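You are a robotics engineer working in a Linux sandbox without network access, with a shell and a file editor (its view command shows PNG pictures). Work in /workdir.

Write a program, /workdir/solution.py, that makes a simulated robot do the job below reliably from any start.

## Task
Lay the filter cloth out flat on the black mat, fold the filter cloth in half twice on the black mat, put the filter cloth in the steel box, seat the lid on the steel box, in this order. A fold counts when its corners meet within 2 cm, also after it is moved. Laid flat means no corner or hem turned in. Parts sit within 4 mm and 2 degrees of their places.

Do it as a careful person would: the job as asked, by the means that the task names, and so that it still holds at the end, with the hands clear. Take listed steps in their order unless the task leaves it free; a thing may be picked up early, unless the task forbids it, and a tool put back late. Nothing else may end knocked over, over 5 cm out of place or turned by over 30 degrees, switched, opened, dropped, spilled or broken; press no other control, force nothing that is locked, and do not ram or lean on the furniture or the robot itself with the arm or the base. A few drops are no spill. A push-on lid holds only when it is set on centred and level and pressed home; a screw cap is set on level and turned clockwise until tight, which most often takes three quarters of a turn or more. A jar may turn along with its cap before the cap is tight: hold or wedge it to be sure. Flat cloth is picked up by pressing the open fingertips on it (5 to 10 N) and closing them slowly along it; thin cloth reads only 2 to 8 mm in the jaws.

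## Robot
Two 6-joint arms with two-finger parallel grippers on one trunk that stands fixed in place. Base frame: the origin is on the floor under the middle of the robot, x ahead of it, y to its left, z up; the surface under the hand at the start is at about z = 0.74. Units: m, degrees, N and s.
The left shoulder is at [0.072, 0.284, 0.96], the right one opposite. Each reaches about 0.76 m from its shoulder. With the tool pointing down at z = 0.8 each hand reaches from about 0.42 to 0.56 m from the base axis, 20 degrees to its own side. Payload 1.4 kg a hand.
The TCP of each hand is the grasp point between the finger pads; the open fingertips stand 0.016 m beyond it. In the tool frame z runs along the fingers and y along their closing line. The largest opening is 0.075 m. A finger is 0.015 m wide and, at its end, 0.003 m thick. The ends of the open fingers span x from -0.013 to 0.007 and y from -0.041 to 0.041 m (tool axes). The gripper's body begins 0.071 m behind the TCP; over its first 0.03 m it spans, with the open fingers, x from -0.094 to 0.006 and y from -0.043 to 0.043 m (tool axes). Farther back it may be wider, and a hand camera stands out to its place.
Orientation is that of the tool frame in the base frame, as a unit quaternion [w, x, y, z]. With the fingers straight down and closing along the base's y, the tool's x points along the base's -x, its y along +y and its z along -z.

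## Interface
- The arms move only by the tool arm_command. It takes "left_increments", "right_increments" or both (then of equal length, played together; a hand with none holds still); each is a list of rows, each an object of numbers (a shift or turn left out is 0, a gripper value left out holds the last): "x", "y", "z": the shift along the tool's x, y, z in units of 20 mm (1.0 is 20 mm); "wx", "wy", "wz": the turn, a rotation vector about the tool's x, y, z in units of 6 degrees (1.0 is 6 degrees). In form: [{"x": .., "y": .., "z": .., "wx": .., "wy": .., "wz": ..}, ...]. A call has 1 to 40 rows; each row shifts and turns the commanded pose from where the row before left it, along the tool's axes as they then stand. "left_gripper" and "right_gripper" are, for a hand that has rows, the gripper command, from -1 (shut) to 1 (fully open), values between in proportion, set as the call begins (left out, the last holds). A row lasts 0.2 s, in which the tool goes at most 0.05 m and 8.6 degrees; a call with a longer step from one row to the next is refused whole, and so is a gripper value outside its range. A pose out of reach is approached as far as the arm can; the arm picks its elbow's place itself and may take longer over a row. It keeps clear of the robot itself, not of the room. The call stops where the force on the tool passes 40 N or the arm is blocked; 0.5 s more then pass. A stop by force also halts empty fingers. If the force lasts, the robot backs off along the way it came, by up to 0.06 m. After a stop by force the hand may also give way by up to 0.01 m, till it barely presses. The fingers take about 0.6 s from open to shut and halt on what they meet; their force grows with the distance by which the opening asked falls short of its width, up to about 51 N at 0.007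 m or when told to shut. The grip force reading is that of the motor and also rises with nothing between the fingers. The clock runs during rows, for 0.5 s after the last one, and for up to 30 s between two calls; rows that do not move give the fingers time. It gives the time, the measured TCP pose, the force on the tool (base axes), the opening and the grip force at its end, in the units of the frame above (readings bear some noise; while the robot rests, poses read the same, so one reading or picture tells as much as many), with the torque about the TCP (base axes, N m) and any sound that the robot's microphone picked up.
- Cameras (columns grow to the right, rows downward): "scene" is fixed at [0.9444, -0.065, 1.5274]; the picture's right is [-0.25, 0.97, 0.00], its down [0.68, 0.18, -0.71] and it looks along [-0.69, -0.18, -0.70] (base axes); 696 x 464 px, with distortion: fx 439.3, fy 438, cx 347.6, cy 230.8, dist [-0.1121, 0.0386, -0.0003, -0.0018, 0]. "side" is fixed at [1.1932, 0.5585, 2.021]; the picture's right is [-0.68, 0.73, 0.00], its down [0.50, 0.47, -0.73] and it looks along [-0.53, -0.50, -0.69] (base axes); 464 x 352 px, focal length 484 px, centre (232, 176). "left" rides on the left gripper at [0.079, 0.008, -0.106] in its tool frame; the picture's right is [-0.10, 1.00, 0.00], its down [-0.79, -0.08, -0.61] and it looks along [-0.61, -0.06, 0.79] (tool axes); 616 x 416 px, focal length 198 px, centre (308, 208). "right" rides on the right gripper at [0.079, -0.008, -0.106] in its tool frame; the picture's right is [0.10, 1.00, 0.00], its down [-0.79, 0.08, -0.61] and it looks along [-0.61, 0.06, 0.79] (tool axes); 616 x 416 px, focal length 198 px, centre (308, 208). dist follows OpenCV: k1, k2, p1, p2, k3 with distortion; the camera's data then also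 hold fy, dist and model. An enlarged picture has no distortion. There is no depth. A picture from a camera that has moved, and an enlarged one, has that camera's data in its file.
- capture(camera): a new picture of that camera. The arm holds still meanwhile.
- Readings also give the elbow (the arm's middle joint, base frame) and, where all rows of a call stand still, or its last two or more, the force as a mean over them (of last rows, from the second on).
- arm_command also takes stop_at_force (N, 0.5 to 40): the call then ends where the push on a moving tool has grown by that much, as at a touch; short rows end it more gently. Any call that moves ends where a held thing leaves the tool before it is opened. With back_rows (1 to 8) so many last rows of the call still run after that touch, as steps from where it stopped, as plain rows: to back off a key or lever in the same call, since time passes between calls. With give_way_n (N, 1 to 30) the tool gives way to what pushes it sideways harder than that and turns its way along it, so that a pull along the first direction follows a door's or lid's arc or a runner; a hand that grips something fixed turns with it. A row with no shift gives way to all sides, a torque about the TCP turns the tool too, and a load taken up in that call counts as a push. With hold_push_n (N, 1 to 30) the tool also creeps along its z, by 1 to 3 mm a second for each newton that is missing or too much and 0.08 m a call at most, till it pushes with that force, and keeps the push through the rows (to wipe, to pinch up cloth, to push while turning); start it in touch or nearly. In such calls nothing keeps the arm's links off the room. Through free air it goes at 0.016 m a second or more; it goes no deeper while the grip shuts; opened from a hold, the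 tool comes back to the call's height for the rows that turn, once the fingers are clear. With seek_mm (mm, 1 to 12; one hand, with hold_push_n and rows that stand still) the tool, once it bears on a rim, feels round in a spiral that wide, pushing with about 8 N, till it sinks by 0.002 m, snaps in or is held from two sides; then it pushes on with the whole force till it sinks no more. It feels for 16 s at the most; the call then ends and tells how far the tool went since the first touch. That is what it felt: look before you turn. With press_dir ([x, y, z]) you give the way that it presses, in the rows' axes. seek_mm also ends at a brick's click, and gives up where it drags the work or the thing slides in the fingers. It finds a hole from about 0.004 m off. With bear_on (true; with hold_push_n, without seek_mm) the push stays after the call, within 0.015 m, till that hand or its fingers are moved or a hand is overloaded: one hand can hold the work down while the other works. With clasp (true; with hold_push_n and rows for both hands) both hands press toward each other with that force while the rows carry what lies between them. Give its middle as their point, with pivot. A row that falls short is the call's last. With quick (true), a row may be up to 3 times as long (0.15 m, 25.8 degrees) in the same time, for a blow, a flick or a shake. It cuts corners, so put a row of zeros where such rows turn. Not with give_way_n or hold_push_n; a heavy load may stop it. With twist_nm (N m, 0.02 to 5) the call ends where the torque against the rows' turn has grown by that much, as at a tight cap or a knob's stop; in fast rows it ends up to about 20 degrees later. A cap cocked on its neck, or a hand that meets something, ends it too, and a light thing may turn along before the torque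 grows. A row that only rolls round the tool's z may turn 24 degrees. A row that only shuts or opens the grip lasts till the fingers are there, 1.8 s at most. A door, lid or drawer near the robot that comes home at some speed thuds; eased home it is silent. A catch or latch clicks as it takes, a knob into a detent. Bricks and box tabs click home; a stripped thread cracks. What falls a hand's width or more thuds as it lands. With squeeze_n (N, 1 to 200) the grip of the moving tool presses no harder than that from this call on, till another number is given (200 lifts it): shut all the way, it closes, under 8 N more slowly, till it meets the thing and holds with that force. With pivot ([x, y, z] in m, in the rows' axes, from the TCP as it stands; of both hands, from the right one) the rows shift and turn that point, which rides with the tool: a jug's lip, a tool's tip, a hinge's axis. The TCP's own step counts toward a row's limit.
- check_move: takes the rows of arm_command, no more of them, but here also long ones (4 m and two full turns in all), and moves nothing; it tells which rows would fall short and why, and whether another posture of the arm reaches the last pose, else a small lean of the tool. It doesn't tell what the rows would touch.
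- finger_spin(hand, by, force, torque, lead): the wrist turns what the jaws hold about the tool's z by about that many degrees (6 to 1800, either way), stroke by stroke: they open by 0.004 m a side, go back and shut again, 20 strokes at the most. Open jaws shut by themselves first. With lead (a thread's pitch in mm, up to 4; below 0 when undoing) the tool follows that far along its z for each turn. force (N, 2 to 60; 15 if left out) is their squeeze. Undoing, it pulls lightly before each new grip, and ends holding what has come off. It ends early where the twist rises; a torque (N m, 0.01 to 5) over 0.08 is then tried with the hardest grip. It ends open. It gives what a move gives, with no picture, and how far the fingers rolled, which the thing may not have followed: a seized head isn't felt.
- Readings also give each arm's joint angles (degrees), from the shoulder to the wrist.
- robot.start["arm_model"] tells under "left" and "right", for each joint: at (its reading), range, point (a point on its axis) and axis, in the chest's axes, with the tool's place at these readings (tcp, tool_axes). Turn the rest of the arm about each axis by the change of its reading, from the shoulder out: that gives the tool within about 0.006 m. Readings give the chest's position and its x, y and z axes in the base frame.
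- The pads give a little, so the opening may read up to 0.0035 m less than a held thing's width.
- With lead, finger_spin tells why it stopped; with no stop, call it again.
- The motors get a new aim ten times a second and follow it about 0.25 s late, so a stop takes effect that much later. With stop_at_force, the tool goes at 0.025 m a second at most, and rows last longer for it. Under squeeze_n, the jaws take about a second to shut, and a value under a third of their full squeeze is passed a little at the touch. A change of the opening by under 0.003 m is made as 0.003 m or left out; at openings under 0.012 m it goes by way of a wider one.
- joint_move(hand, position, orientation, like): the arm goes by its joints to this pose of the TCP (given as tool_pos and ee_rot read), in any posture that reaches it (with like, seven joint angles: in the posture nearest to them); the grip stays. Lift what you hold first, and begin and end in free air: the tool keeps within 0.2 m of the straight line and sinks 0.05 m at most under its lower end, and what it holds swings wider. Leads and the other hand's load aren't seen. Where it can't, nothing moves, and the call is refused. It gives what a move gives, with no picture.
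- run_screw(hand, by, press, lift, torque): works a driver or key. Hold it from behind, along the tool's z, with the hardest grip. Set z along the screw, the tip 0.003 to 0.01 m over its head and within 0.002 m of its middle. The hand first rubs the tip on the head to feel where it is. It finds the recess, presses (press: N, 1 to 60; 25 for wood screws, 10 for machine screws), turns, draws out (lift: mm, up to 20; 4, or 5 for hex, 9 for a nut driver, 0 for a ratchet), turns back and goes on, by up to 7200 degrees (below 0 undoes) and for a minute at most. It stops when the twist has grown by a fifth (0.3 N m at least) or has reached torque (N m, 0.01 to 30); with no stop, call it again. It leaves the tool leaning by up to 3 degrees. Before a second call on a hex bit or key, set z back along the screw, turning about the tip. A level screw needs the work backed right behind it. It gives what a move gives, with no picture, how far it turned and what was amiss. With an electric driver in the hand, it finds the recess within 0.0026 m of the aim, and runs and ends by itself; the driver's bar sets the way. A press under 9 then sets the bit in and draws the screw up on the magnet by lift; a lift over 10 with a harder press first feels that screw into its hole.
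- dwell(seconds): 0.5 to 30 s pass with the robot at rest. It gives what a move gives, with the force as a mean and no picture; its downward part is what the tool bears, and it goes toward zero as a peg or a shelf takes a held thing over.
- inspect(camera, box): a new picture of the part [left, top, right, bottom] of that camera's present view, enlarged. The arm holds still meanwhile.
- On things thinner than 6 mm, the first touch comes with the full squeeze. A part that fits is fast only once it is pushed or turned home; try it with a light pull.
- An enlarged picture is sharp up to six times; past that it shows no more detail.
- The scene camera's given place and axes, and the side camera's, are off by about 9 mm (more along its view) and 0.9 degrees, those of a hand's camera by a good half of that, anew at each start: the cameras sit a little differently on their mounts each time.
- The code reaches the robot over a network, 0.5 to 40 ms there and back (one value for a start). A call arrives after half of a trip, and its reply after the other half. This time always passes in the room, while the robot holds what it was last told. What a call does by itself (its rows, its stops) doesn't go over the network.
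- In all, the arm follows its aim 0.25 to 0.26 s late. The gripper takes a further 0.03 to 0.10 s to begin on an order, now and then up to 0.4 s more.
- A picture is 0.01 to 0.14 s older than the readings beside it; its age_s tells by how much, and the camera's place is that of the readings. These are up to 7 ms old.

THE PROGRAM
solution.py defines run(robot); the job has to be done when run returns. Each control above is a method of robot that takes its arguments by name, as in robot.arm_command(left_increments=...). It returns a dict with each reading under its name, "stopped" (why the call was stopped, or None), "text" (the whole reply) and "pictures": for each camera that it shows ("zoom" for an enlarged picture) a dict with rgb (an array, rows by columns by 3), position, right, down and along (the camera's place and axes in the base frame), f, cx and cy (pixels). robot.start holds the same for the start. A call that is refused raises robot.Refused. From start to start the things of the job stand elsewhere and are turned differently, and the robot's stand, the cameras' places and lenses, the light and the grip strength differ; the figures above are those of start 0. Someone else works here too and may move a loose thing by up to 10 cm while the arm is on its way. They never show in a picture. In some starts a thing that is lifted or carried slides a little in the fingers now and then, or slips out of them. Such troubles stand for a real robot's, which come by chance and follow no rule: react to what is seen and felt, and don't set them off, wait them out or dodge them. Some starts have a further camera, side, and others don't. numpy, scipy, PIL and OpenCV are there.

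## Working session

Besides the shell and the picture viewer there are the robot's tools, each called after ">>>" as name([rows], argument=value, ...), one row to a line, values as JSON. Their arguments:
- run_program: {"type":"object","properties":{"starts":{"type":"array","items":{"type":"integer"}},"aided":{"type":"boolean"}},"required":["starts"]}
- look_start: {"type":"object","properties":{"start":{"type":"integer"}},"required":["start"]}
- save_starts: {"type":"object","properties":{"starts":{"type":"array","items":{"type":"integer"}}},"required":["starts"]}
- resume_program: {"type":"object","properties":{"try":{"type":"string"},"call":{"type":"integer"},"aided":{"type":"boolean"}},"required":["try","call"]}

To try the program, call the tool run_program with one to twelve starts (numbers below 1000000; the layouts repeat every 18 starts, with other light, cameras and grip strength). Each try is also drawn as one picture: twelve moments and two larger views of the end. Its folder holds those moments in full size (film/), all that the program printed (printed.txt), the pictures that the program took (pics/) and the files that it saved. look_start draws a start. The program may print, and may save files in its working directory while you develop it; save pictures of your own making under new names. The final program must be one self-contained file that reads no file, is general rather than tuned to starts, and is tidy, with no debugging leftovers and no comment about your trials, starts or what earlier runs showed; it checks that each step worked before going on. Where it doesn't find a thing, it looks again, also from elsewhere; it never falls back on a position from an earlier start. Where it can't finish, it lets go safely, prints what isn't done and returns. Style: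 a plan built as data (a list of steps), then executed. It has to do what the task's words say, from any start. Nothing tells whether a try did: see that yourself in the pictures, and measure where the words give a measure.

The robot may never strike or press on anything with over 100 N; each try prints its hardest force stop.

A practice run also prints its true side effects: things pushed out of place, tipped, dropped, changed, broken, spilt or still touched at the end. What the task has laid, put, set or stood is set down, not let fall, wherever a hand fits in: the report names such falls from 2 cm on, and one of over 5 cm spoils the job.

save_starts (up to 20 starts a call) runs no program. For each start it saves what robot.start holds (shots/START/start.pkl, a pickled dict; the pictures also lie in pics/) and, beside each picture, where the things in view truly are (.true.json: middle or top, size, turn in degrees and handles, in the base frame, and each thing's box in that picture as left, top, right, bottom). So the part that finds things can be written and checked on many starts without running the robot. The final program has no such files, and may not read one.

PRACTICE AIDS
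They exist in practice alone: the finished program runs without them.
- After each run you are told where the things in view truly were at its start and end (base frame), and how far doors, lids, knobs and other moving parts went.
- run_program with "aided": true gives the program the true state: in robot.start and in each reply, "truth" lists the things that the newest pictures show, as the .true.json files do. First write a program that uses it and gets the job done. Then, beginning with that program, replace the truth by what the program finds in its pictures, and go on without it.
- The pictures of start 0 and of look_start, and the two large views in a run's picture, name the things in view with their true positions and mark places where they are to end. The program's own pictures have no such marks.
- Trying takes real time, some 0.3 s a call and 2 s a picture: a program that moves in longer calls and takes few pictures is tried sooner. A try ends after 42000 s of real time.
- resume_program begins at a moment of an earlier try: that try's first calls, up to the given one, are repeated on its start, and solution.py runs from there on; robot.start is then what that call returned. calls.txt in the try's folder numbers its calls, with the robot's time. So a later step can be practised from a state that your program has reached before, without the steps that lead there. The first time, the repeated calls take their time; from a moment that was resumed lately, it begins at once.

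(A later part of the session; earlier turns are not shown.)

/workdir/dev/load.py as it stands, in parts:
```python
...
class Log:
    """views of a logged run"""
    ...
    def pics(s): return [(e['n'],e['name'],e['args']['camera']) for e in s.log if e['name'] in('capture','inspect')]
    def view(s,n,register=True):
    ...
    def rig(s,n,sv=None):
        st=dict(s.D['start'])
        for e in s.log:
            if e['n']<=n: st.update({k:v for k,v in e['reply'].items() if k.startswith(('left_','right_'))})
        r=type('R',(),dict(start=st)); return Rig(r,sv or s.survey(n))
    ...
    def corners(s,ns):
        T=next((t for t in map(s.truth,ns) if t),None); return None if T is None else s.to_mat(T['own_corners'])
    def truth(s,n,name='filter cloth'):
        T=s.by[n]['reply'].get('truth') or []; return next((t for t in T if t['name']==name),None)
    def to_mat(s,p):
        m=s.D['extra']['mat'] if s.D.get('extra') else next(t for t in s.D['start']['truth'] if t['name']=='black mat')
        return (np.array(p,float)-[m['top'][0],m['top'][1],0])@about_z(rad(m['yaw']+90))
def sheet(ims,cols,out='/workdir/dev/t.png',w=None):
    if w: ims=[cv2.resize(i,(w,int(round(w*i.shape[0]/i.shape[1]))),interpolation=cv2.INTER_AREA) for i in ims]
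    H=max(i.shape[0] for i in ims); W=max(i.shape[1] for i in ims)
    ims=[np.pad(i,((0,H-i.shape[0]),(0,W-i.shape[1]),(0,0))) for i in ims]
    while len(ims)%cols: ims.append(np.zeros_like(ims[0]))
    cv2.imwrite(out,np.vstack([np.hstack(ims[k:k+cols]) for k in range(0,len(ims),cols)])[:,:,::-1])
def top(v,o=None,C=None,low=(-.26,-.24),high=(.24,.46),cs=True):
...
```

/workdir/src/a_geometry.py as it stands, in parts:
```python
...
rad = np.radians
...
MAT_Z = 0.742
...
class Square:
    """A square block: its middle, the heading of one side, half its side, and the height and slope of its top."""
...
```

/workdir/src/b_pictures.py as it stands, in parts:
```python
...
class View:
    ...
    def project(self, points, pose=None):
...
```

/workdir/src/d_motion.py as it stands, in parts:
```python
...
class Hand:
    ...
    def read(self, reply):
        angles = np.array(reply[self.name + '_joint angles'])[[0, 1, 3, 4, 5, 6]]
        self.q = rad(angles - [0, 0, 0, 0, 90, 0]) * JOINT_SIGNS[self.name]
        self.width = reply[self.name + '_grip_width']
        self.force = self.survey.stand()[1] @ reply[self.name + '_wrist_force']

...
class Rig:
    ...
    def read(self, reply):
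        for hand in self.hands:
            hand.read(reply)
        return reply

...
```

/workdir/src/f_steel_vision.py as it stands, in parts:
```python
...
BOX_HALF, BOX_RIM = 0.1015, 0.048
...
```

>>> run_program(starts=[0,1,2,3,4,6,8,9,11,12,14,16], aided=true)

```text
start 0: the program ran to its end; ended at 181 s after 204 calls; force stops 2, the hardest at 40 N; side effects: none; picture: runs/017_start0/film.png
truly, at the start (base frame, m): filter cloth middle [0.522, -0.097, 0.759], its own corners [[0.622, -0.085, 0.742], [0.492, -0.183, 0.746], [0.455, -0.195, 0.741], [0.476, 0.033, 0.741]], 28% lying open; black mat top [0.325, -0.354, 0.742], turned -135.0 degrees; cloth box top [0.03, -0.507, 0.744], turned -135.0 degrees; steel lid middle [0.263, -0.644, 0.758], turned 58.0 degrees; steel box middle [0.03, -0.507, 0.765], turned -135.0 degrees
truly, at the end (base frame, m): filter cloth middle [0.522, -0.097, 0.759], its own corners [[0.622, -0.085, 0.742], [0.492, -0.183, 0.746], [0.455, -0.195, 0.741], [0.476, 0.033, 0.741]], 28% lying open; black mat top [0.325, -0.354, 0.742], turned -135.0 degrees; steel lid middle [0.015, -0.501, 0.801], turned 46.0 degrees; steel box middle [0.024, -0.493, 0.765], turned -134.0 degrees

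start 1: the program ran to its end; ended at 174 s after 193 calls; force stops 0; side effects: none; picture: runs/017_start1/film.png
truly, at the start (base frame, m): filter cloth middle [0.336, 0.196, 0.759], its own corners [[0.384, 0.274, 0.742], [0.355, 0.116, 0.743], [0.354, 0.059, 0.743], [0.232, 0.208, 0.741]], 28% lying open; black mat top [0.43, -0.07, 0.742], turned -90.0 degrees; cloth box top [0.33, -0.387, 0.744], turned -90.0 degrees; steel lid middle [0.659, -0.388, 0.757], turned -176.0 degrees; steel box middle [0.33, -0.387, 0.765], turned -90.0 degrees
truly, at the end (base frame, m): filter cloth middle [0.336, 0.196, 0.759], its own corners [[0.384, 0.274, 0.742], [0.355, 0.116, 0.743], [0.354, 0.059, 0.743], [0.232, 0.208, 0.741]], 28% lying open; black mat top [0.43, -0.07, 0.742], turned -90.0 degrees; cloth box top [0.341, -0.395, 0.744], turned -90.0 degrees; steel lid middle [0.34, -0.396, 0.801], turned 180.0 degrees; steel box middle [0.341, -0.395, 0.765], turned -90.0 degrees

start 2: the program ran to its end; ended at 156 s after 202 calls; force stops 0; side effects: none; picture: runs/017_start2/film.png
truly, at the start (base frame, m): filter cloth middle [0.433, 0.255, 0.755], its own corners [[0.466, 0.332, 0.743], [0.505, 0.214, 0.741], [0.466, 0.142, 0.741], [0.308, 0.277, 0.741]], 27% lying open; black mat top [0.53, -0.07, 0.742], turned -90.0 degrees; cloth box top [0.43, -0.387, 0.744], turned -90.0 degrees; steel lid middle [0.683, -0.403, 0.757], turned -106.0 degrees; steel box middle [0.43, -0.387, 0.765], turned -90.0 degrees
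truly, at the end (base frame, m): filter cloth middle [0.433, 0.255, 0.755], its own corners [[0.466, 0.332, 0.743], [0.505, 0.214, 0.741], [0.466, 0.142, 0.741], [0.308, 0.277, 0.741]], 27% lying open; black mat top [0.53, -0.07, 0.742], turned -90.0 degrees; cloth box top [0.432, -0.388, 0.744], turned -90.0 degrees; steel lid middle [0.431, -0.389, 0.807], turned -90.0 degrees; steel box middle [0.432, -0.388, 0.765], turned -90.0 degrees

start 3: the program ran to its end; ended at 179 s after 195 calls; force stops 1, the hardest at 40 N; side effects: none; picture: runs/017_start3/film.png
truly, at the start (base frame, m): filter cloth middle [0.426, 0.22, 0.758], its own corners [[0.47, 0.3, 0.743], [0.491, 0.154, 0.742], [0.448, 0.093, 0.743], [0.374, 0.223, 0.744]], 27% lying open; black mat top [0.53, -0.07, 0.742], turned -90.0 degrees; cloth box top [0.43, -0.387, 0.744], turned -90.0 degrees; steel lid middle [0.705, -0.352, 0.758], turned -28.0 degrees; steel box middle [0.43, -0.387, 0.765], turned -90.0 degrees
truly, at the end (base frame, m): filter cloth middle [0.426, 0.22, 0.758], its own corners [[0.47, 0.3, 0.743], [0.491, 0.154, 0.742], [0.448, 0.093, 0.743], [0.374, 0.223, 0.744]], 27% lying open; black mat top [0.53, -0.07, 0.742], turned -90.0 degrees; cloth box top [0.433, -0.397, 0.744], turned -90.0 degrees; steel lid middle [0.429, -0.398, 0.804], turned 0.0 degrees; steel box middle [0.433, -0.397, 0.765], turned -90.0 degrees

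start 4: the program ran to its end; ended at 173 s after 204 calls; force stops 0; side effects: none; picture: runs/017_start4/film.png
truly, at the start (base frame, m): filter cloth middle [0.426, 0.224, 0.759], its own corners [[0.469, 0.3, 0.742], [0.477, 0.153, 0.749], [0.457, 0.109, 0.743], [0.357, 0.251, 0.741]], 27% lying open; black mat top [0.53, -0.07, 0.742], turned -90.0 degrees; cloth box top [0.43, -0.387, 0.744], turned -90.0 degrees; steel lid middle [0.706, -0.343, 0.758], turned 3.0 degrees; steel box middle [0.43, -0.387, 0.765], turned -90.0 degrees
truly, at the end (base frame, m): filter cloth middle [0.426, 0.224, 0.759], its own corners [[0.469, 0.3, 0.742], [0.477, 0.153, 0.749], [0.457, 0.109, 0.743], [0.357, 0.251, 0.741]], 27% lying open; black mat top [0.53, -0.07, 0.742], turned -90.0 degrees; cloth box top [0.434, -0.389, 0.744], turned -90.0 degrees; steel lid middle [0.435, -0.39, 0.801], turned 0.0 degrees; steel box middle [0.434, -0.389, 0.765], turned -90.0 degrees

start 6: the program ran to its end; ended at 162 s after 173 calls; force stops 3, the hardest at 40 N; side effects: none; picture: runs/017_start6/film.png
truly, at the start (base frame, m): filter cloth middle [0.353, 0.289, 0.758], its own corners [[0.412, 0.364, 0.743], [0.411, 0.233, 0.743], [0.376, 0.162, 0.743], [0.263, 0.355, 0.741]], 29% lying open; black mat top [0.43, 0.03, 0.742], turned -90.0 degrees; cloth box top [0.33, -0.287, 0.744], turned -90.0 degrees; steel lid middle [0.618, -0.231, 0.758], turned -104.0 degrees; steel box middle [0.33, -0.287, 0.765], turned -90.0 degrees
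truly, at the end (base frame, m): filter cloth middle [0.353, 0.289, 0.758], its own corners [[0.412, 0.364, 0.743], [0.411, 0.233, 0.743], [0.376, 0.162, 0.743], [0.263, 0.355, 0.741]], 29% lying open; black mat top [0.43, 0.03, 0.742], turned -90.0 degrees; cloth box top [0.339, -0.305, 0.744], turned -89.0 degrees; steel lid middle [0.341, -0.307, 0.801], turned -89.0 degrees; steel box middle [0.339, -0.305, 0.765], turned -89.0 degrees

start 8: the program ran to its end; ended at 169 s after 209 calls; force stops 0; side effects: none; picture: runs/017_start8/film.png
truly, at the start (base frame, m): filter cloth middle [0.433, 0.312, 0.757], its own corners [[0.473, 0.395, 0.742], [0.509, 0.26, 0.744], [0.479, 0.2, 0.743], [0.339, 0.329, 0.741]], 28% lying open; black mat top [0.48, 0.03, 0.742], turned -90.0 degrees; cloth box top [0.38, -0.287, 0.744], turned -90.0 degrees; steel lid middle [0.678, -0.251, 0.758], turned -132.0 degrees; steel box middle [0.38, -0.287, 0.765], turned -90.0 degrees
truly, at the end (base frame, m): filter cloth middle [0.433, 0.312, 0.757], its own corners [[0.473, 0.395, 0.742], [0.509, 0.26, 0.744], [0.479, 0.2, 0.743], [0.339, 0.329, 0.741]], 28% lying open; black mat top [0.48, 0.03, 0.742], turned -90.0 degrees; steel lid middle [0.363, -0.293, 0.804], turned -88.0 degrees; steel box middle [0.362, -0.295, 0.765], turned -89.0 degrees

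start 9: the program ran to its end; ended at 166 s after 202 calls; force stops 0; side effects: none; picture: runs/017_start9/film.png
truly, at the start (base frame, m): filter cloth middle [0.445, 0.262, 0.756], its own corners [[0.444, 0.374, 0.742], [0.499, 0.254, 0.782], [0.543, 0.158, 0.743], [0.38, 0.189, 0.743]], 33% lying open; black mat top [0.53, 0.03, 0.742], turned -90.0 degrees; cloth box top [0.43, -0.287, 0.744], turned -90.0 degrees; steel lid middle [0.73, -0.211, 0.758], turned -68.0 degrees; steel box middle [0.43, -0.287, 0.765], turned -90.0 degrees
truly, at the end (base frame, m): filter cloth middle [0.445, 0.262, 0.756], its own corners [[0.444, 0.374, 0.742], [0.499, 0.254, 0.782], [0.543, 0.158, 0.743], [0.38, 0.189, 0.743]], 33% lying open; black mat top [0.53, 0.03, 0.742], turned -90.0 degrees; cloth box top [0.435, -0.291, 0.744], turned -90.0 degrees; steel lid middle [0.436, -0.292, 0.801], turned -90.0 degrees; steel box middle [0.435, -0.291, 0.765], turned -90.0 degrees

start 11: the program ran to its end; ended at 154 s after 184 calls; force stops 0; side effects: none; picture: runs/017_start11/film.png
truly, at the start (base frame, m): filter cloth middle [0.369, 0.231, 0.762], its own corners [[0.409, 0.295, 0.741], [0.392, 0.155, 0.743], [0.39, 0.112, 0.743], [0.322, 0.284, 0.741]], 23% lying open; black mat top [0.43, -0.02, 0.742], turned -90.0 degrees; cloth box top [0.33, -0.337, 0.744], turned -90.0 degrees; steel lid middle [0.581, -0.254, 0.758], turned -78.0 degrees; steel box middle [0.33, -0.337, 0.765], turned -90.0 degrees
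truly, at the end (base frame, m): filter cloth middle [0.369, 0.231, 0.762], its own corners [[0.409, 0.295, 0.741], [0.392, 0.155, 0.743], [0.39, 0.112, 0.743], [0.322, 0.284, 0.741]], 23% lying open; black mat top [0.43, -0.02, 0.742], turned -90.0 degrees; cloth box top [0.333, -0.338, 0.744], turned -90.0 degrees; steel lid middle [0.332, -0.337, 0.801], turned -90.0 degrees; steel box middle [0.333, -0.338, 0.765], turned -90.0 degrees

start 12: the program ran to its end; ended at 165 s after 185 calls; force stops 0; side effects: none; picture: runs/017_start12/film.png
truly, at the start (base frame, m): filter cloth middle [0.421, 0.213, 0.758], its own corners [[0.411, 0.322, 0.744], [0.511, 0.198, 0.753], [0.506, 0.154, 0.751], [0.361, 0.16, 0.743]], 28% lying open; black mat top [0.48, -0.02, 0.742], turned -90.0 degrees; cloth box top [0.38, -0.337, 0.744], turned -90.0 degrees; steel lid middle [0.667, -0.355, 0.757], turned -13.0 degrees; steel box middle [0.38, -0.337, 0.765], turned -90.0 degrees
truly, at the end (base frame, m): filter cloth middle [0.421, 0.213, 0.758], its own corners [[0.411, 0.322, 0.744], [0.511, 0.198, 0.753], [0.506, 0.154, 0.751], [0.361, 0.16, 0.743]], 28% lying open; black mat top [0.48, -0.02, 0.742], turned -90.0 degrees; cloth box top [0.38, -0.347, 0.744], turned -90.0 degrees; steel lid middle [0.383, -0.347, 0.804], turned 1.0 degrees; steel box middle [0.38, -0.347, 0.765], turned -90.0 degrees

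start 14: the program ran to its end; ended at 177 s after 207 calls; force stops 0; side effects: none; picture: runs/017_start14/film.png
truly, at the start (base frame, m): filter cloth middle [0.302, 0.295, 0.757], its own corners [[0.348, 0.389, 0.743], [0.377, 0.239, 0.759], [0.358, 0.192, 0.741], [0.203, 0.298, 0.741]], 29% lying open; black mat top [0.43, -0.07, 0.742], turned -90.0 degrees; cloth box top [0.33, -0.387, 0.744], turned -90.0 degrees; steel lid middle [0.608, -0.395, 0.757], turned 176.0 degrees; steel box middle [0.33, -0.387, 0.765], turned -90.0 degrees
truly, at the end (base frame, m): filter cloth middle [0.302, 0.295, 0.757], its own corners [[0.348, 0.389, 0.743], [0.377, 0.239, 0.759], [0.358, 0.192, 0.741], [0.203, 0.298, 0.741]], 29% lying open; black mat top [0.43, -0.07, 0.742], turned -90.0 degrees; cloth box top [0.351, -0.397, 0.744], turned -90.0 degrees; steel lid middle [0.343, -0.399, 0.801], turned 180.0 degrees; steel box middle [0.351, -0.397, 0.765], turned -90.0 degrees

start 16: the program ran to its end; ended at 173 s after 202 calls; force stops 0; side effects: none; picture: runs/017_start16/film.png
truly, at the start (base frame, m): filter cloth middle [0.434, 0.249, 0.758], its own corners [[0.468, 0.357, 0.743], [0.511, 0.201, 0.761], [0.49, 0.14, 0.741], [0.357, 0.204, 0.741]], 29% lying open; black mat top [0.53, -0.07, 0.742], turned -90.0 degrees; cloth box top [0.43, -0.387, 0.744], turned -90.0 degrees; steel lid middle [0.686, -0.363, 0.758], turned -103.0 degrees; steel box middle [0.43, -0.387, 0.765], turned -90.0 degrees
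truly, at the end (base frame, m): filter cloth middle [0.434, 0.249, 0.758], its own corners [[0.468, 0.357, 0.743], [0.511, 0.201, 0.761], [0.49, 0.14, 0.741], [0.357, 0.204, 0.741]], 29% lying open; black mat top [0.53, -0.07, 0.742], turned -90.0 degrees; cloth box top [0.437, -0.391, 0.744], turned -90.0 degrees; steel lid middle [0.438, -0.392, 0.801], turned -90.0 degrees; steel box middle [0.437, -0.391, 0.765], turned -90.0 degrees
```

```bash
cd /workdir && cat runs/017_start2/notes.txt | sed 's/ \+/ /g; s/\[ /[/g' | cut -c1-190 | head -48; grep -hE "FAIL|!!|Traceback" runs/017_start*/notes.txt /dev/null | cut -c1-150 | head -30
```

```text
[12 13s] #### try 1 0.004 (2.5, 4)
[19 16s] knob [938, 897, 584, 755]
[19 16s] box score 3.618
[19 16s] found | true-box [253. -16.] -16.0d z-44.0 tilt 0 | thought [0. 0.] 0.0d z0.0 sl[0. 0.] | seen [0. -1.3] 0.5d z1.5 sl[-0.1 -0.4] [13 18 16 14] 0.94
[19 16s] found box [-0.3 -1.8] 0.1d z0.7 sl[-0. 0.] [8 17 17 11] 0.76
[19 16s] FAILED the lid is out of reach
[19 16s] #### try 2 0.004 (1, 2, 3, 4)
[26 19s] knob [938, 886, 590, 531]
[26 19s] box score 3.618
[26 19s] found | true-box [253. -16.] -16.0d z-44.0 tilt 0 | thought [0. 0.] 0.0d z0.0 sl[0. 0.] | seen [-0. -1.4] 0.5d z1.6 sl[-0. -0.5] [14 19 16 15] 0.96
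[26 19s] found box [-0.6 -1.7] 0.0d z0.6 sl[-0.1 0. ] [8 17 17 11] 0.76
[26 19s] FAILED the lid is out of reach
[26 19s] #### try 3 0 ()
[33 22s] knob [938, 900, 597, 533]
[33 22s] box score 3.580
[33 22s] found | true-box [253. -16.] -16.0d z-44.0 tilt 0 | thought [0. 0.] 0.0d z0.0 sl[0. 0.] | seen [0. -1.3] 0.5d z1.6 sl[0. -0.5] [15 19 16 15] 0.97
[33 22s] found box [-0.3 -2. ] 0.2d z0.7 sl[-0.1 0. ] [8 17 17 11] 0.77
[33 22s] FAILED the lid is out of reach
[33 22s] #### try 4 0.004 (2.5, 4)
[40 25s] knob [938, 886, 517, 770]
[40 25s] box score 3.666
[40 25s] found | true-box [253. -16.] -16.0d z-44.0 tilt 0 | thought [0. 0.] 0.0d z0.0 sl[0. 0.] | seen [0. -1.4] 0.5d z1.6 sl[-0.1 -0.5] [13 18 16 14] 0.94
[40 25s] found box [-0.5 -1.9] 0.1d z0.6 sl[-0.1 0. ] [8 17 18 11] 0.77
[40 25s] FAILED the lid is out of reach
[40 25s] #### try 5 0.004 (1, 2, 3, 4)
[47 28s] knob [938, 909, 501, 776]
[47 28s] box score 3.625
[47 28s] found | true-box [253. -16.] -16.0d z-44.0 tilt 0 | thought [0. 0.] 0.0d z0.0 sl[0. 0.] | seen [0.1 -1.3] 0.5d z1.5 sl[-0.1 -0.5] [12 18 16 14] 0.95
[47 28s] found box [-0.5 -2.1] 0.2d z0.6 sl[-0.1 0. ] [8 17 17 11] 0.76
[47 28s] FAILED the lid is out of reach
[47 28s] #### try 6 0 ()
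[54 31s] knob [938, 882, 579, 534]
[54 31s] box score 3.713
[54 31s] found | true-box [253. -16.] -16.0d z-44.0 tilt 0 | thought [0. 0.] 0.0d z0.0 sl[0. 0.] | seen [0. -1.5] 0.4d z1.6 sl[-0.1 -0.5] [14 19 16 15] 0.97
[54 31s] found box [-0.8 -2.1] 0.1d z0.4 sl[0. 0.1] [8 17 17 11] 0.76
[54 31s] knob tilt 40
[60 37s] before grip | true-box [253. -16.] -16.0d z-44.0 tilt 0 | thought [0. -1.5] 0.4d z1.6 sl[-0.1 -0.5] [14 19 16 15] 0.97 | seen [0.4 -0.8] 0.5d z1.4 sl[0.2 -0.2] [12 13 11 11] 0.82
[71 49s] carried | true-box [-2. 2.] 0.0d z27.0 tilt 0 | thought [2.6 -3. ] 0.3d z-0.7 sl[-0. 0.] | seen [-1. -1.2] 0.1d z1.4 sl[0.3 -0.3] [10 8 6 6] 0.88
[71 49s] under lid [0.1 -0.9] 0.2d z0.3 sl[0. 0.] [5 6 3 5] 0.83
[75 53s] above | true-box [1. 0.] 1.0d z11.0 tilt 0 | thought [0.2 -1.1] -0.8d z1.6 sl[0.2 -0.1] | aim [0, -1] box [-100, -317]
[77 54s] down | true-box [5. -1.] 1.0d z4.0 tilt 1 | thought [-0.4 -1.1] -0.7d z0.3 sl[1.1 0. ] | aim [0, -1] box [-100, -317]
[79 55s] unloaded | true-box [4. -1.] 1.0d z3.0 tilt 2 | thought [-0.3 -0.4] -0.7d z0.5 sl[1. 0.2] | aim [0, -1] box [-100, -317]
[89 63s] knob [476, 722, 938, 938]
[89 63s] END | true-box [5. 0.] 1.0d z3.0 tilt 2 | thought [-4.9 -0.9] -0.8d z-3.0 sl[0. 0.] | seen [0.5 -1.2] -0.4d z1.4 sl[1.7 -0.3] [15 16 18 10] 0.91
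[89 63s] #### try 7 0.004 (2.5, 4)
[89 63s] knob tilt 0
[95 69s] before grip | true-box [5. 0.] 1.0d z3.0 tilt 2 | thought [0.5 -1.2] -0.4d z1.4 sl[1.7 -0.3] [15 16 18 10] 0.91 | seen [0.6 -0.5] -0.3d z2.0 sl[1.8 -0.2] [16 12 14 15] 0.97
[106 78s] carried | true-box [-1. 2.] 0.0d z23.0 tilt 1 | thought [-0.7 -3.2] 0.3d z1.4 sl[-0.6 -0.1] | seen [-0.8 -1. ] -0.1d z1.5 sl[1. -0.] [9 6 12 6] 0.89
[66 64s] !! stopped in row 1 (right hand): the force on the tool passed its limit at 40 N (the readings are from after the stop); the commande
[68 66s] !! stopped in row 6 (right hand): the held thing left the tool; the commanded pose is now the measured one
[68 66s] FAILED the lid met something
[78 73s] VISION BOX FAIL
[122 112s] !! stopped in row 1 (right hand): the force on the tool passed its limit at 40 N (the readings are from after the stop); the commande
[123 113s] FAILED the lid is not in the hand
[133 120s] VISION LID FAIL
[133 120s] VISION BOX FAIL
[181 150s] FAILED the lid is not in the hand
[67 66s] !! stopped in row 5 (right hand): the held thing left the tool; the commanded pose is now the measured one
[67 66s] FAILED the lid met something
[77 73s] VISION BOX FAIL
[19 16s] FAILED the lid is out of reach
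[26 19s] FAILED the lid is out of reach
[33 22s] FAILED the lid is out of reach
[40 25s] FAILED the lid is out of reach
[47 28s] FAILED the lid is out of reach
[61 60s] !! stopped in row 7 (right hand): the force on the tool passed its limit at 40 N (the readings are from after the stop); the commande
[68 64s] !! stopped in row 1 (right hand): the force on the tool passed its limit at 40 N (the readings are from after the stop); the commande
[98 93s] !! stopped in row 1 (right hand): the force on the tool passed its limit at 40 N (the readings are from after the stop); the commande
[169 157s] !! stopped in row 1 (right hand): the force on the tool passed its limit at 40 N (the readings are from after the stop); the commande
[170 158s] FAILED the lid is not in the hand
```

```bash
cd /workdir && cat > dev/an32.py <<'P'
import re,sys,glob
for f in sorted(glob.glob(f'/workdir/runs/{sys.argv[1]}_start*/notes.txt'),key=lambda f:int(re.findall(r'start(\d+)',f)[0])):
    print(f.split('/')[-2],end='')
    for l in open(f):
        l=re.sub(r'\s+',' ',l).replace('[ ','[').replace(' ]',']')
        m=re.match(r'\[(\d+) \S+ (.*?) \| true-box \[(\S+) (\S+)\] (\S+)d z(\S+) tilt (\d+)',l)
        if '####' in l: print('\n  ',l.split('try')[1][2:].replace('0.004','').replace(' ',''),end=' ')
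        elif 'knob tilt' in l: print('T'+l.split()[-1],end=' ')
        elif 'FAIL' in l or '!!' in l: print('<'+l.split('] ')[1][:60]+'>',end=' ')
        elif m and m[2].split()[0] in('above','down','unloaded','drawn','END','nudged'):
            a=re.search(r'aim \[(\S+), (\S+)\]',l)
            print(f"{m[2][0]}{'('+a[1]+','+a[2]+')' if m[2]=='above' else ''}:{float(m[3]):.0f},{float(m[4]):.0f}{'/'+m[5][:-2]+'d' if abs(float(m[5]))>.5 else ''} z{float(m[6]):.0f}",end='  ')
    print()
P
python3 dev/an32.py 017 | grep -v "out of reach" | cut -c1-200; grep -h "under lid" runs/017_*/notes.txt | sed 's/ \+/ /g; s/\[ /[/g; s/.*under lid//; s/ z.*\] \[/ [/' | paste - - - | cut -c1-150
```

```text
017_start0
   (1,2,3,4) T0 a(5,-2):4,-2/1d z17  d:6,-4/1d z6  u:6,-4/1d z3  d:6,-4/1d z3  d:11,-9/-1d z2  d:11,-8 z2  E:13,-10/1d z0  
   0() T0 <!! stopped in row 1 (right hand): the force on the tool pass> <!! stopped in row 6 (right hand): the held thing left the to> <FAILED the lid met something > 
   (2.5,4) <VISION BOX FAIL > T0 a(-2,3):4,-11/1d z6  d:4,-11/1d z6  u:4,-11/1d z6  d:5,-13/1d z6  d:15,-25/1d z4  E:16,-26/2d z3  
   (1,2,3,4) T0 <!! stopped in row 1 (right hand): the force on the tool pass> <FAILED the lid is not in the hand > 
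   0() <VISION LID FAIL > <VISION BOX FAIL > T0 a(3,0):4,-17 z9  d:4,-18 z6  u:6,-20 z6  E:5,-20 z6  
   (2.5,4) T0 a(-2,1):-1,-9/1d z5  d:-1,-7 z1  u:-1,-7 z0  d:-1,-7 z0  d:-1,-12 z0  E:-1,-12 z0  
017_start1
   0() T32 a(0,-1):1,0 z12  d:4,-1 z4  u:3,-1 z3  E:4,0 z3  
   (2.5,4) T0 a(-3,2):-4,4 z30  d:0,3 z18  u:-2,4 z12  d:14,-5 z11  E:14,-4 z6  
   (1,2,3,4) T0 a(-2,2):-1,3 z12  d:-3,3 z6  u:-3,3 z6  d:-3,3 z6  d:-3,3 z6  d:2,-1 z2  E:2,-1 z0  
   0() T0 a(-1,0):-1,1 z13  d:-1,1 z2  u:-1,1 z0  E:-1,1 z0  
   (2.5,4) T0 a(-3,3):-1,3 z14  d:-4,4 z6  u:-4,4 z6  d:1,2 z4  d:1,-1 z3  E:-1,-1 z0  
017_start2
   0() T40 a(0,-1):1,0/1d z11  d:5,-1/1d z4  u:4,-1/1d z3  E:5,0/1d z3  
   (2.5,4) T0 a(-3,2):-3,1 z13  d:-5,1 z4  u:-5,1 z3  d:-5,1 z3  d:1,-2 z0  E:1,-2 z0  
   (1,2,3,4) T0 a(-3,2):-5,4 z12  d:-4,4 z6  u:-4,4 z6  d:-4,4 z6  d:-4,4 z6  d:1,2 z5  E:1,2 z3  
   0() T0 a(0,-1):0,-1 z13  d:-2,-2 z6  u:-1,-1 z6  E:-1,-1 z6  
017_start3
   (1,2,3,4) T40 a(-3,1):-2,0 z13  d:-1,4 z6  u:-1,4 z3  d:-1,4 z3  d:0,3 z3  d:1,-1 z3  E:0,-1 z0  
   0() T0 <!! stopped in row 7 (right hand): the force on the tool pass> a(1,-1):-2,0 z11  d:-3,0 z6  u:-4,-1 z3  E:-4,-1 z3  
   (2.5,4) T0 a(-3,2):-3,6 z10  d:-4,6 z6  u:-4,6 z6  d:1,3 z3  E:1,3 z3  
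   (1,2,3,4) T0 a(-3,1):-3,1/-1d z11  d:-2,0 z3  u:-1,0/-1d z1  d:0,0/-1d z0  d:1,0/-1d z0  d:1,0/-1d z0  d:1,-2 z0  E:2,-2 z0  
   0() T0 a(0,-1):1,0 z15  d:-2,0 z6  u:-3,-1 z3  E:-4,-1 z3  
017_start4
   0() T40 a(0,-1):-2,-1 z10  d:0,0/1d z2  u:-1,0/1d z0  E:0,0/1d z0  
   (2.5,4) T0 a(-3,2):-5,3 z9  d:-6,3 z7  u:-6,3 z6  d:-5,2 z6  d:1,-1 z0  E:1,-1 z0  
   (1,2,3,4) T0 a(-3,2):-4,3 z11  d:-3,4 z6  u:-3,4 z6  d:-3,4 z6  d:-3,4 z6  d:2,1 z3  E:2,1 z3  
   0() T0 a(0,-1):-4,3 z7  d:-4,3 z6  u:-4,3 z6  E:-4,2 z6  
   (2.5,4) T0 a(-3,2):-5,4 z9  d:-6,4 z6  u:-6,4 z6  d:-5,3 z6  d:1,-1 z1  E:1,-1 z0  
017_start6
   (1,2,3,4) T18 a(-3,2):-2,2 z12  d:-4,2 z6  u:-4,2 z6  d:-4,2 z6  d:-4,2 z6  d:0,2 z4  d:1,-1 z5  E:2,-1 z0  
   0() T0 <!! stopped in row 1 (right hand): the force on the tool pass> a(0,-1):2,1 z10  d:-1,0 z0  u:-1,0 z0  E:-1,0 z0  
   (2.5,4) T0 <!! stopped in row 1 (right hand): the force on the tool pass> a(-2,1):-3,1 z40  d:-7,1 z28  u:-8,1 z23  d:6,-6/-1d z19  E:10,-6 z3  
   (1,2,3,4) T0 a(-2,2):-3,3 z12  d:-6,3 z6  u:-6,3 z6  d:-6,3 z6  d:-6,3 z6  d:-5,3/1d z6  d:1,-2 z4  E:2,-1 z0  
   0() T0 <!! stopped in row 1 (right hand): the force on the tool pass> <FAILED the lid is not in the hand > 
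017_start8
   (2.5,4) T36 a(-3,3):-3,6/-2d z15  d:0,6/-3d z8  u:-1,7/-3d z6  d:3,3/-3d z6  d:9,-3/-4d z7  E:7,-3/-4d z6  
   (1,2,3,4) T0 a(-3,2):-3,4/1d z12  d:-4,4/1d z6  u:-4,4/1d z6  d:-4,4/1d z6  d:-4,4/1d z6  d:1,2/1d z3  d:1,-1 z3  E:1,-1 z0  
   0() T0 a(-9,-1):-9,2/1d z12  d:-11,1/1d z5  u:-11,2/1d z3  E:-11,2/1d z3  
   (2.5,4) T0 a(-14,2):-14,1/1d z12  d:-16,2 z6  u:-16,2 z6  d:-16,2 z6  d:-8,-1 z1  E:-8,-1 z0  
   (1,2,3,4) T0 a(-3,3):-4,5 z10  d:-5,5 z6  u:-5,5 z6  d:-5,5 z6  d:-5,5 z6  d:1,2/1d z4  E:1,2/1d z3  
017_start9
   (1,2,3,4) T48 a(-3,2):-3,1 z12  d:-2,1/-1d z3  u:-2,0/-1d z3  d:-1,0/-1d z3  d:-1,0/-1d z3  d:-1,0/-1d z3  d:-1,-1/-1d z3  E:-1,-1/-1d z3  
   0() T0 a(0,-1):-2,-2 z13  d:-1,-2 z4  u:-1,-3 z3  E:-1,-3 z3  
   (2.5,4) T0 a(-3,2):-2,3 z14  d:-6,3 z6  u:-6,3 z6  d:-6,3 z6  d:2,-1 z1  E:2,-1 z0  
   (1,2,3,4) T0 a(-3,2):-3,4 z12  d:-5,4 z6  u:-5,4 z6  d:-5,4 z6  d:-5,4 z6  d:-5,4 z6  d:2,-2 z0  E:2,-2 z0  
   0() T0 a(0,-1):0,-1 z13  d:1,-1 z3  u:1,-1 z0  E:1,-1 z0  
017_start11
   (2.5,4) T10 a(-4,2):2,3 z10  d:4,3 z6  u:4,3 z6  d:10,2/1d z3  E:11,7 z3  
   (1,2,3,4) T0 a(-3,2):2,1 z13  d:0,1 z2  u:-1,1 z0  d:-1,1 z0  d:-1,1 z0  d:2,-1 z0  d:1,-1 z0  E:2,-2 z0  
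   0() T0 a(3,-1):6,2 z13  d:5,3 z6  u:5,3 z6  E:4,2 z6  
   (2.5,4) T0 a(-3,2):-2,1 z11  d:-1,1 z3  u:-1,1 z0  d:2,0 z0  d:2,-1 z0  E:1,-1 z0  
   (1,2,3,4) T0 <FAILED the lid is not in the hand > 
017_start12
   (1,2,3,4) T32 a(-2,1):-2,3 z12  d:0,3 z6  u:0,3/-1d z3  d:0,3/-1d z3  d:1,3/-1d z3  d:1,3/-1d z3  d:2,-2 z1  E:0,-2 z0  
   0() T0 <!! stopped in row 5 (right hand): the held thing left the to> <FAILED the lid met something > 
   (2.5,4) <VISION BOX FAIL > T0 a(-2,1):-10,4 z27  d:-11,4/1d z15  u:-11,4/1d z8  d:2,-3/1d z6  E:0,-3/1d z3  
   (1,2,3,4) T0 a(-2,0):-3,5/1d z12  d:-6,5/1d z6  u:-7,5/1d z6  d:-7,5/1d z6  d:-6,5/1d z6  d:-1,1/2d z4  E:-1,1/2d z4  
   0() T0 a(2,-2):2,0/1d z12  d:3,0/1d z3  u:3,0/1d z3  E:3,0/1d z3  
017_start14
   (2.5,4) T20 a(-3,2):-3,3 z11  d:-3,3 z6  u:-3,3 z6  d:0,2/1d z5  d:1,-2 z6  E:-1,-1 z0  
   (1,2,3,4) T0 a(-11,1):-11,3/1d z13  d:-12,3/1d z6  u:-12,3 z3  d:-12,3 z3  d:-12,3 z3  d:-8,1 z3  d:-7,-1 z1  E:-9,-1 z0  
   0() T0 a(0,0):1,2/1d z12  d:0,3 z6  u:0,4 z3  E:0,4 z3  
   (2.5,4) T0 a(-3,2):-4,2 z13  d:-5,2 z6  u:-5,2 z6  d:0,0/-1d z3  d:1,-1 z2  E:1,-1 z0  
   (1,2,3,4) T0 a(-12,2):-13,3 z13  d:-14,4 z6  u:-14,4 z6  d:-14,4 z6  d:-14,4 z6  d:-8,-2 z1  E:-8,-2 z0  
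017_start16
   0() T36 a(-1,-1):1,-1 z13  d:1,-1 z2  u:-1,0 z0  E:-1,0 z0  
   (2.5,4) T0 a(-3,2):-3,3 z16  d:-4,3 z8  u:-5,2 z6  d:2,-1 z1  E:2,-1 z0  
   (1,2,3,4) T0 a(-3,2):-2,4 z12  d:-1,5 z7  u:-1,5 z3  d:-1,5 z3  d:-1,5 z3  d:2,4 z3  d:1,2 z3  E:1,2 z3  
   0() T0 a(0,-1):0,1 z12  d:1,1 z2  u:0,1/-1d z0  E:0,1/-1d z0  
   (2.5,4) T0 a(-4,2):-6,4 z10  d:-4,4 z8  u:-4,4 z6  d:-4,4 z6  d:1,-1 z0  E:1,-1 z0  
 [0.3 -0.5] -0.8d [4 2 1 0] 1.00	 None	 None
 None	 [0.1 -0.9] 0.1d [1 9 6 0] 0.89	 [-0.2 -0.7] -0.1d [0 9 3 5] 0.89
 [1. -0.8] 0.1d [2 10 6 5] 0.92	 [-0.9 -0.4] 0.3d [0 8 3 2] 0.76	 [-0. -0.3] 0.5d [1 8 4 2] 0.83
 [-0.8 -0.8] -0.1d [0 10 4 2] 0.94	 [-0.6 -0.9] 0.1d [0 9 2 5] 0.80	 [3. -1.1] 0.1d [1 9 0 0] 0.91
 [-0.3 -0.8] 0.1d [0 8 4 5] 0.85	 [1.1 -1.7] -0.1d [1 10 4 5] 0.95	 [1.3 -2.2] 0.5d [0 7 4 5] 0.80
 [0.4 -2.4] 0.5d [2 9 4 5] 0.91	 [1.6 -2. ] 0.6d [1 10 4 4] 0.95	 [-0.3 -1.3] 0.0d [0 4 4 5] 0.93
 [-8.3 -1.5] 0.3d [0 3 4 6] 0.87	 None	 [-0.3 -1. ] 0.0d [0 2 3 5] 0.71
 [-8.9 -0.9] -0.2d [0 2 4 8] 0.82	 [-0.8 -0.8] -0.0d [0 5 3 5] 0.72	 [0. -0.6] -0.2d [1 5 4 5] 0.71
 [-0.1 -0.5] -0.3d [0 6 3 5] 0.78	 [-0.4 -0.8] -0.1d [1 5 3 5] 0.74	 [-1.1 -0.6] -0.1d [0 5 3 5] 0.72
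 [0.1 -0.9] 0.2d [5 6 3 5] 0.83	 [-0.3 -0.7] 0.1d [0 6 4 5] 0.79	 [-0.5 -0.4] 0.0d [0 6 3 5] 0.74
 [-0.5 -0.6] 0.1d [0 5 3 5] 0.72	 [-0.4 -1.3] -0.1d [1 10 3 5] 0.90	 [0.6 -1.3] -0.4d [1 9 4 5] 0.90
 [0. -0.8] -0.5d [1 9 4 5] 0.90	 [-0.1 -1.6] -0.2d [0 8 3 5] 0.89	 [0.2 -1.1] -0.5d [1 10 4 5] 0.95
 [-0.4 -1.1] 0.3d [0 7 3 0] 0.71	 [-0.2 -0.7] 0.5d [0 6 3 0] 0.69	 [0.1 -0.7] 0.4d [0 7 3 0] 0.77
 [0. -0.6] 0.3d [0 6 3 0] 0.69	 [0.2 -0.6] 0.3d [0 6 3 0] 0.69	 [-0.4 -1.1] -0.1d [0 10 5 5] 0.91
 [0.3 -1.1] 0.3d [9 10 3 5] 0.90	 [0.8 -1.5] -0.6d [5 10 0 5] 1.00	 [0.6 -0.7] 0.4d [2 10 5 5] 0.96
 None	 [-0.5 -0.6] 0.4d [0 10 5 5] 1.00	 [-9.5 -0.9] 0.6d [0 10 3 5] 0.90
 [-10.9 -1. ] 0.5d [0 10 3 5] 0.90	 None	 [-0.4 -1. ] 0.1d [0 5 2 10] 1.00
 [-0.3 -1.2] -0.0d [0 5 5 10] 1.00	 [-0.2 -0.6] -0.2d [0 5 4 10] 0.90	 [-0.5 -0.5] -0.2d [0 4 4 10] 0.90
 [-0. -1.5] -0.1d [0 5 5 10] 1.00		
```

```bash
cd /workdir && f(){ sed 's/ \+/ /g; s/\[ /[/g' runs/017_start$1/notes.txt | awk "/try $2 /{p=1} /try $(($2+1)) /{p=0} p" | grep -vE "drawn|knob \[|unloaded" | cut -c1-210; }; f 1 2; f 6 3; f 12 3; f 12 2; f 11 1; f 11 5;  f 8 1; python3 - <<'P'
exec(open('/workdir/dev/load.py').read())
for r,n in ((3,61),(6,68),(6,98),(6,169),(0,66)):
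    G=Log(f'017_start{r}')
    for k in (n-1,n):
        e=G.by[k]; R=e['reply']; print(r,k,e['name'],{a:(len(v) if isinstance(v,list) else v) for a,v in e['args'].items()},R['right_wrist_force'],R['right_grip_width'],R['right_finger_force'],G.rig(k).right.tip-[0,0,MAT_Z])
P
```

```text
[52 47s] #### try 2 0.004 (2.5, 4)
[52 47s] knob tilt 0
[64 62s] carried | true-box [2. 2.] 0.0d z43.0 tilt 2 | thought [-1.1 0.2] 0.1d z-16.0 sl[-0.1 0.3] | seen None
[64 62s] under lid [-0.2 -0.7] -0.1d z-0.1 sl[-0. -0.] [0 9 3 5] 0.89
[69 66s] above | true-box [-4. 4.] 0.0d z30.0 tilt 1 | thought [-1.3 -1.3] 0.0d z-15.9 sl[-0.5 0.1] | aim [-3, 2] box [-100, -319]
[71 68s] down | true-box [0. 3.] 0.0d z18.0 tilt 2 | thought [-1.9 -1.5] -0.0d z-16.2 sl[0.3 -0.1] | aim [-3, 2] box [-100, -319]
[85 79s] END | true-box [14. -4.] 0.0d z6.0 tilt 0 | thought [-14.2 3.3] -0.1d z-6.0 sl[0. 0.] | seen [-6. -12.] 0.0d z-20.3 sl[0. 0.]
[93 82s] #### try 3 0.004 (2.5, 4)
[93 82s] knob tilt 0
[98 93s] !! stopped in row 1 (right hand): the force on the tool passed its limit at 40 N (the readings are from after the stop); the commande
[105 97s] carried | true-box [-5. 2.] -1.0d z52.0 tilt 1 | thought [0.1 1.1] 0.2d z-26.9 sl[-0.9 0.3] | seen None
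[105 97s] under lid [0.8 -1.5] -0.6d z0.0 sl[-0. -0.] [5 10 0 5] 1.00
[110 101s] above | true-box [-3. 1.] 0.0d z40.0 tilt 1 | thought [1.8 1.3] -0.2d z-27.6 sl[0.2 0.2] | aim [-2, 1] box [-96, -325]
[112 102s] down | true-box [-7. 1.] 0.0d z28.0 tilt 1 | thought [1.1 -1. ] -1.0d z-29.0 sl[-0.3 -0. ] | aim [-2, 1] box [-96, -325]
[126 113s] END | true-box [10. -6.] 0.0d z3.0 tilt 2 | thought [-8.2 4.5] 0.4d z-3.0 sl[0. 0.] | seen [-8. -13.] 0.0d z-17.3 sl[0. 0.]
[70 70s] #### try 3 0.004 (2.5, 4)
[77 73s] box score 1.759
[77 73s] found | true-box [2. -2.] 0.0d z0.0 tilt 0 | thought [0. 0.] 0.0d z0.0 sl[0. 0.] | seen [8. -16.] 0.0d z-14.3 sl[0. 0.]
[77 73s] found box None
[77 73s] VISION BOX FAIL
[77 73s] knob tilt 0
[89 86s] carried | true-box [-7. 13.] 0.0d z41.0 tilt 0 | thought [10.3 -2.8] -0.0d z-12.4 sl[0.2 0.1] | seen None
[89 86s] under lid [1.3 -2.2] 0.5d z-0.5 sl[-0. -0.] [0 7 4 5] 0.80
[94 91s] above | true-box [-10. 4.] 0.0d z27.0 tilt 0 | thought [8.9 -2.8] 0.4d z-13.4 sl[-0. -0.1] | aim [-2, 1] box [-100, -327]
[96 92s] down | true-box [-11. 4.] 1.0d z15.0 tilt 0 | thought [10.1 -4.3] -0.7d z-13.2 sl[0.2 0.2] | aim [-2, 1] box [-100, -327]
[110 103s] END | true-box [0. -3.] 1.0d z3.0 tilt 2 | thought [0.3 0.8] -0.5d z-3.0 sl[0. 0.] | seen [0.1 -0.8] -0.4d z-0.5 sl[-0.1 -0.9] [16 13 19 10] 0.85
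[60 52s] #### try 2 0 ()
[60 52s] knob tilt 0
[67 66s] !! stopped in row 5 (right hand): the held thing left the tool; the commanded pose is now the measured one
[67 66s] FAILED the lid met something
[12 13s] #### try 1 0.004 (2.5, 4)
[19 16s] box score 3.655
[19 16s] found | true-box [251. 83.] 12.0d z-43.0 tilt 1 | thought [0. 0.] 0.0d z0.0 sl[0. 0.] | seen [0.2 0.1] -0.1d z1.5 sl[0.1 0.2] [15 20 20 17] 1.00
[19 16s] found box [-0.2 -1.3] -0.1d z0.2 sl[0. 0.] [13 15 12 9] 0.74
[19 16s] knob tilt 10
[25 22s] before grip | true-box [251. 83.] 12.0d z-43.0 tilt 1 | thought [0.2 0.1] -0.1d z1.5 sl[0.1 0.2] [15 20 20 17] 1.00 | seen [0.5 -0.4] -0.1d z1.3 sl[0. 0.2] [13 8 15 11] 0.76
[36 33s] carried | true-box [14. 0.] 0.0d z27.0 tilt 1 | thought [-11. -1.1] 0.1d z0.2 sl[0.1 -0.2] | seen None
[36 33s] under lid [-0.8 -0.8] -0.1d z-0.1 sl[-0. -0.] [0 10 4 2] 0.94
[41 38s] above | true-box [2. 3.] 0.0d z10.0 tilt 1 | thought [-7.7 -1.1] -0.1d z2.5 sl[-0.6 0.1] | aim [-4, 2] box [-100, -317]
[43 39s] down | true-box [4. 3.] 0.0d z6.0 tilt 1 | thought [-7.8 -0.9] -0.2d z-0.1 sl[0.2 0.1] | aim [-4, 2] box [-100, -317]
[57 49s] END | true-box [11. 7.] 0.0d z3.0 tilt 2 | thought [-11.8 -7.8] -0.1d z-3.0 sl[0. 0.] | seen [-0. -0.2] 0.1d z1.6 sl[0.2 1.8] [16 12 19 14] 0.91
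[171 138s] #### try 5 0.004 (1, 2, 3, 4)
[171 138s] knob tilt 0
[177 144s] before grip | true-box [1. -1.] 0.0d z0.0 tilt 0 | thought [-0.2 -0.2] 0.3d z0.7 sl[-0. 0.5] [18 17 20 10] 0.92 | seen [0.1 -1.1] 0.3d z1.8 sl[0.1 0.1] [14 9 13 15] 0.84
[181 150s] FAILED the lid is not in the hand
[12 13s] #### try 1 0.004 (2.5, 4)
[19 16s] box score 3.453
[19 16s] found | true-box [298. 36.] -42.0d z-43.0 tilt 1 | thought [0. 0.] 0.0d z0.0 sl[0. 0.] | seen [0.1 -0.9] -0.3d z1.0 sl[0.1 -0.1] [12 16 20 18] 1.00
[19 16s] found box [-0.1 -1.2] -0.1d z0.7 sl[0. 0.] [14 16 7 14] 0.77
[19 16s] knob tilt 36
[25 22s] before grip | true-box [298. 36.] -42.0d z-43.0 tilt 1 | thought [0.1 -0.9] -0.3d z1.0 sl[0.1 -0.1] [12 16 20 18] 1.00 | seen [0.9 -0.9] -0.2d z1.5 sl[-0.2 -0.3] [10 13 13 14] 0.77
[34 32s] carried | true-box [8. 11.] 0.0d z15.0 tilt 3 | thought [16.2 -5.8] -0.6d z8.3 sl[1. 0.2] | seen None
[34 32s] under lid None
[38 36s] above | true-box [-3. 6.] -2.0d z15.0 tilt 2 | thought [1.2 -3.7] 1.9d z-1.8 sl[0.4 -0. ] | aim [-3, 3] box [-124, -322]
[40 38s] down | true-box [0. 6.] -3.0d z8.0 tilt 1 | thought [1.2 -3.8] 2.5d z-1.8 sl[0.7 0.1] | aim [-3, 3] box [-124, -322]
[56 49s] END | true-box [7. -3.] -4.0d z6.0 tilt 0 | thought [-7. 3.] 4.0d z-6.0 sl[0. 0.] | seen [-0.3 -0.4] 0.4d z1.3 sl[-0.1 -0.3] [18 16 20 17] 0.99
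3 60 arm_command {'right_gripper': 0.7333333333333334, 'left_increments': 19, 'right_increments': 19} [-0.2, 0.8, 2.7] 0.0647 0.0 [-0.11  -0.327  0.122]
3 61 arm_command {'right_increments': 7} [-0.1, 0.4, 2.0] 0.0647 0.1 [-0.113 -0.326  0.05 ]
6 67 arm_command {'right_increments': 3} [0.3, 0.9, 27.2] 0.0649 0.0 [-0.102 -0.331  0.047]
6 68 arm_command {'right_gripper': -1.0, 'squeeze_n': 200, 'right_increments': 4} [0.1, 1.5, 4.2] 0.0313 58.0 [-0.099 -0.326  0.05 ]
6 97 arm_command {'right_increments': 3} [2.4, -0.4, 29.5] 0.0648 0.0 [-0.101 -0.333  0.046]
6 98 arm_command {'right_gripper': -1.0, 'squeeze_n': 200, 'right_increments': 4} [0.2, 1.2, 4.3] 0.0313 57.5 [-0.097 -0.328  0.05 ]
6 168 arm_command {'right_increments': 3} [-0.4, 0.6, 28.7] 0.0646 0.1 [-0.101 -0.344  0.047]
6 169 arm_command {'right_gripper': -1.0, 'squeeze_n': 200, 'right_increments': 4} [-1.4, 4.5, 9.3] 0.0504 0.1 [-0.098 -0.33   0.05 ]
0 65 arm_command {'right_increments': 3} [-5.3, 1.7, 32.2] 0.065 0.1 [-0.104 -0.33   0.048]
0 66 arm_command {'right_gripper': -1.0, 'squeeze_n': 200, 'right_increments': 4} [-0.6, 0.1, 0.2] 0.034 4.2 [-0.097 -0.33   0.052]
```

```bash
cd /workdir && grep -n "under lid" runs/017_start8/notes.txt runs/017_start14/notes.txt | cut -c1-120; python3 - <<'P'
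exec(open('/workdir/dev/load.py').read())
import re
def note(*a): pass
ims=[]
for r in (8,14):
    G=Log(f'017_start{r}')
    for l in open(f'runs/017_start{r}/notes.txt'):
        if 'under lid' in l and re.search(r'\[ ?-(8|9|10)\.',l):
            n=int(l[1:].split()[0]); ns=[k for k,nm,c in G.pics() if n-4<k<=n and nm=='inspect']
            t=G.truth(n,'steel box') or G.truth(n-2,'steel box'); B=Square(G.to_mat(t['centre']),rad(t['yaw']+90),BOX_HALF,BOX_RIM)
            for k in ns:
                v=G.view(k); im=v.rgb.copy()
                for p in v.project(B.top(B.corners())): cv2.circle(im,tuple(np.int32(p)),3,(255,0,0),1)
                ims.append(cv2.resize(im,(640,430)))
            break
sheet(ims,3)
P
```

```text
runs/017_start8/notes.txt:9:[34 32s]    under lid None
runs/017_start8/notes.txt:21:[72 62s]    under lid [-0.5 -0.6] 0.4d z-0.1 sl[-0. -0.] [ 0 10  5  5] 1.00
runs/017_start8/notes.txt:35:[114 95s]    under lid [-9.5 -0.9] 0.6d z-0.1 sl[-0. -0.] [ 0 10  3  5] 0.90
runs/017_start8/notes.txt:45:[146 120s]    under lid [-10.9  -1. ] 0.5d z-0.1 sl[-0. -0.] [ 0 10  3  5] 0.90
runs/017_start8/notes.txt:57:[185 151s]    under lid None
runs/017_start14/notes.txt:9:[36 34s]    under lid [-0.3 -1.3] 0.0d z-0.2 sl[-0. -0.] [0 4 4 5] 0.93
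runs/017_start14/notes.txt:21:[73 64s]    under lid [-8.3 -1.5] 0.3d z-0.2 sl[-0. -0.] [0 3 4 6] 0.87
runs/017_start14/notes.txt:35:[113 97s]    under lid None
runs/017_start14/notes.txt:45:[147 127s]    under lid [-0.3 -1. ] 0.0d z0.0 sl[0. 0.] [0 2 3 5] 0.71
runs/017_start14/notes.txt:57:[182 156s]    under lid [-8.9 -0.9] -0.2d z-0.2 sl[ 0. -0.] [0 2 4 8] 0.82
```

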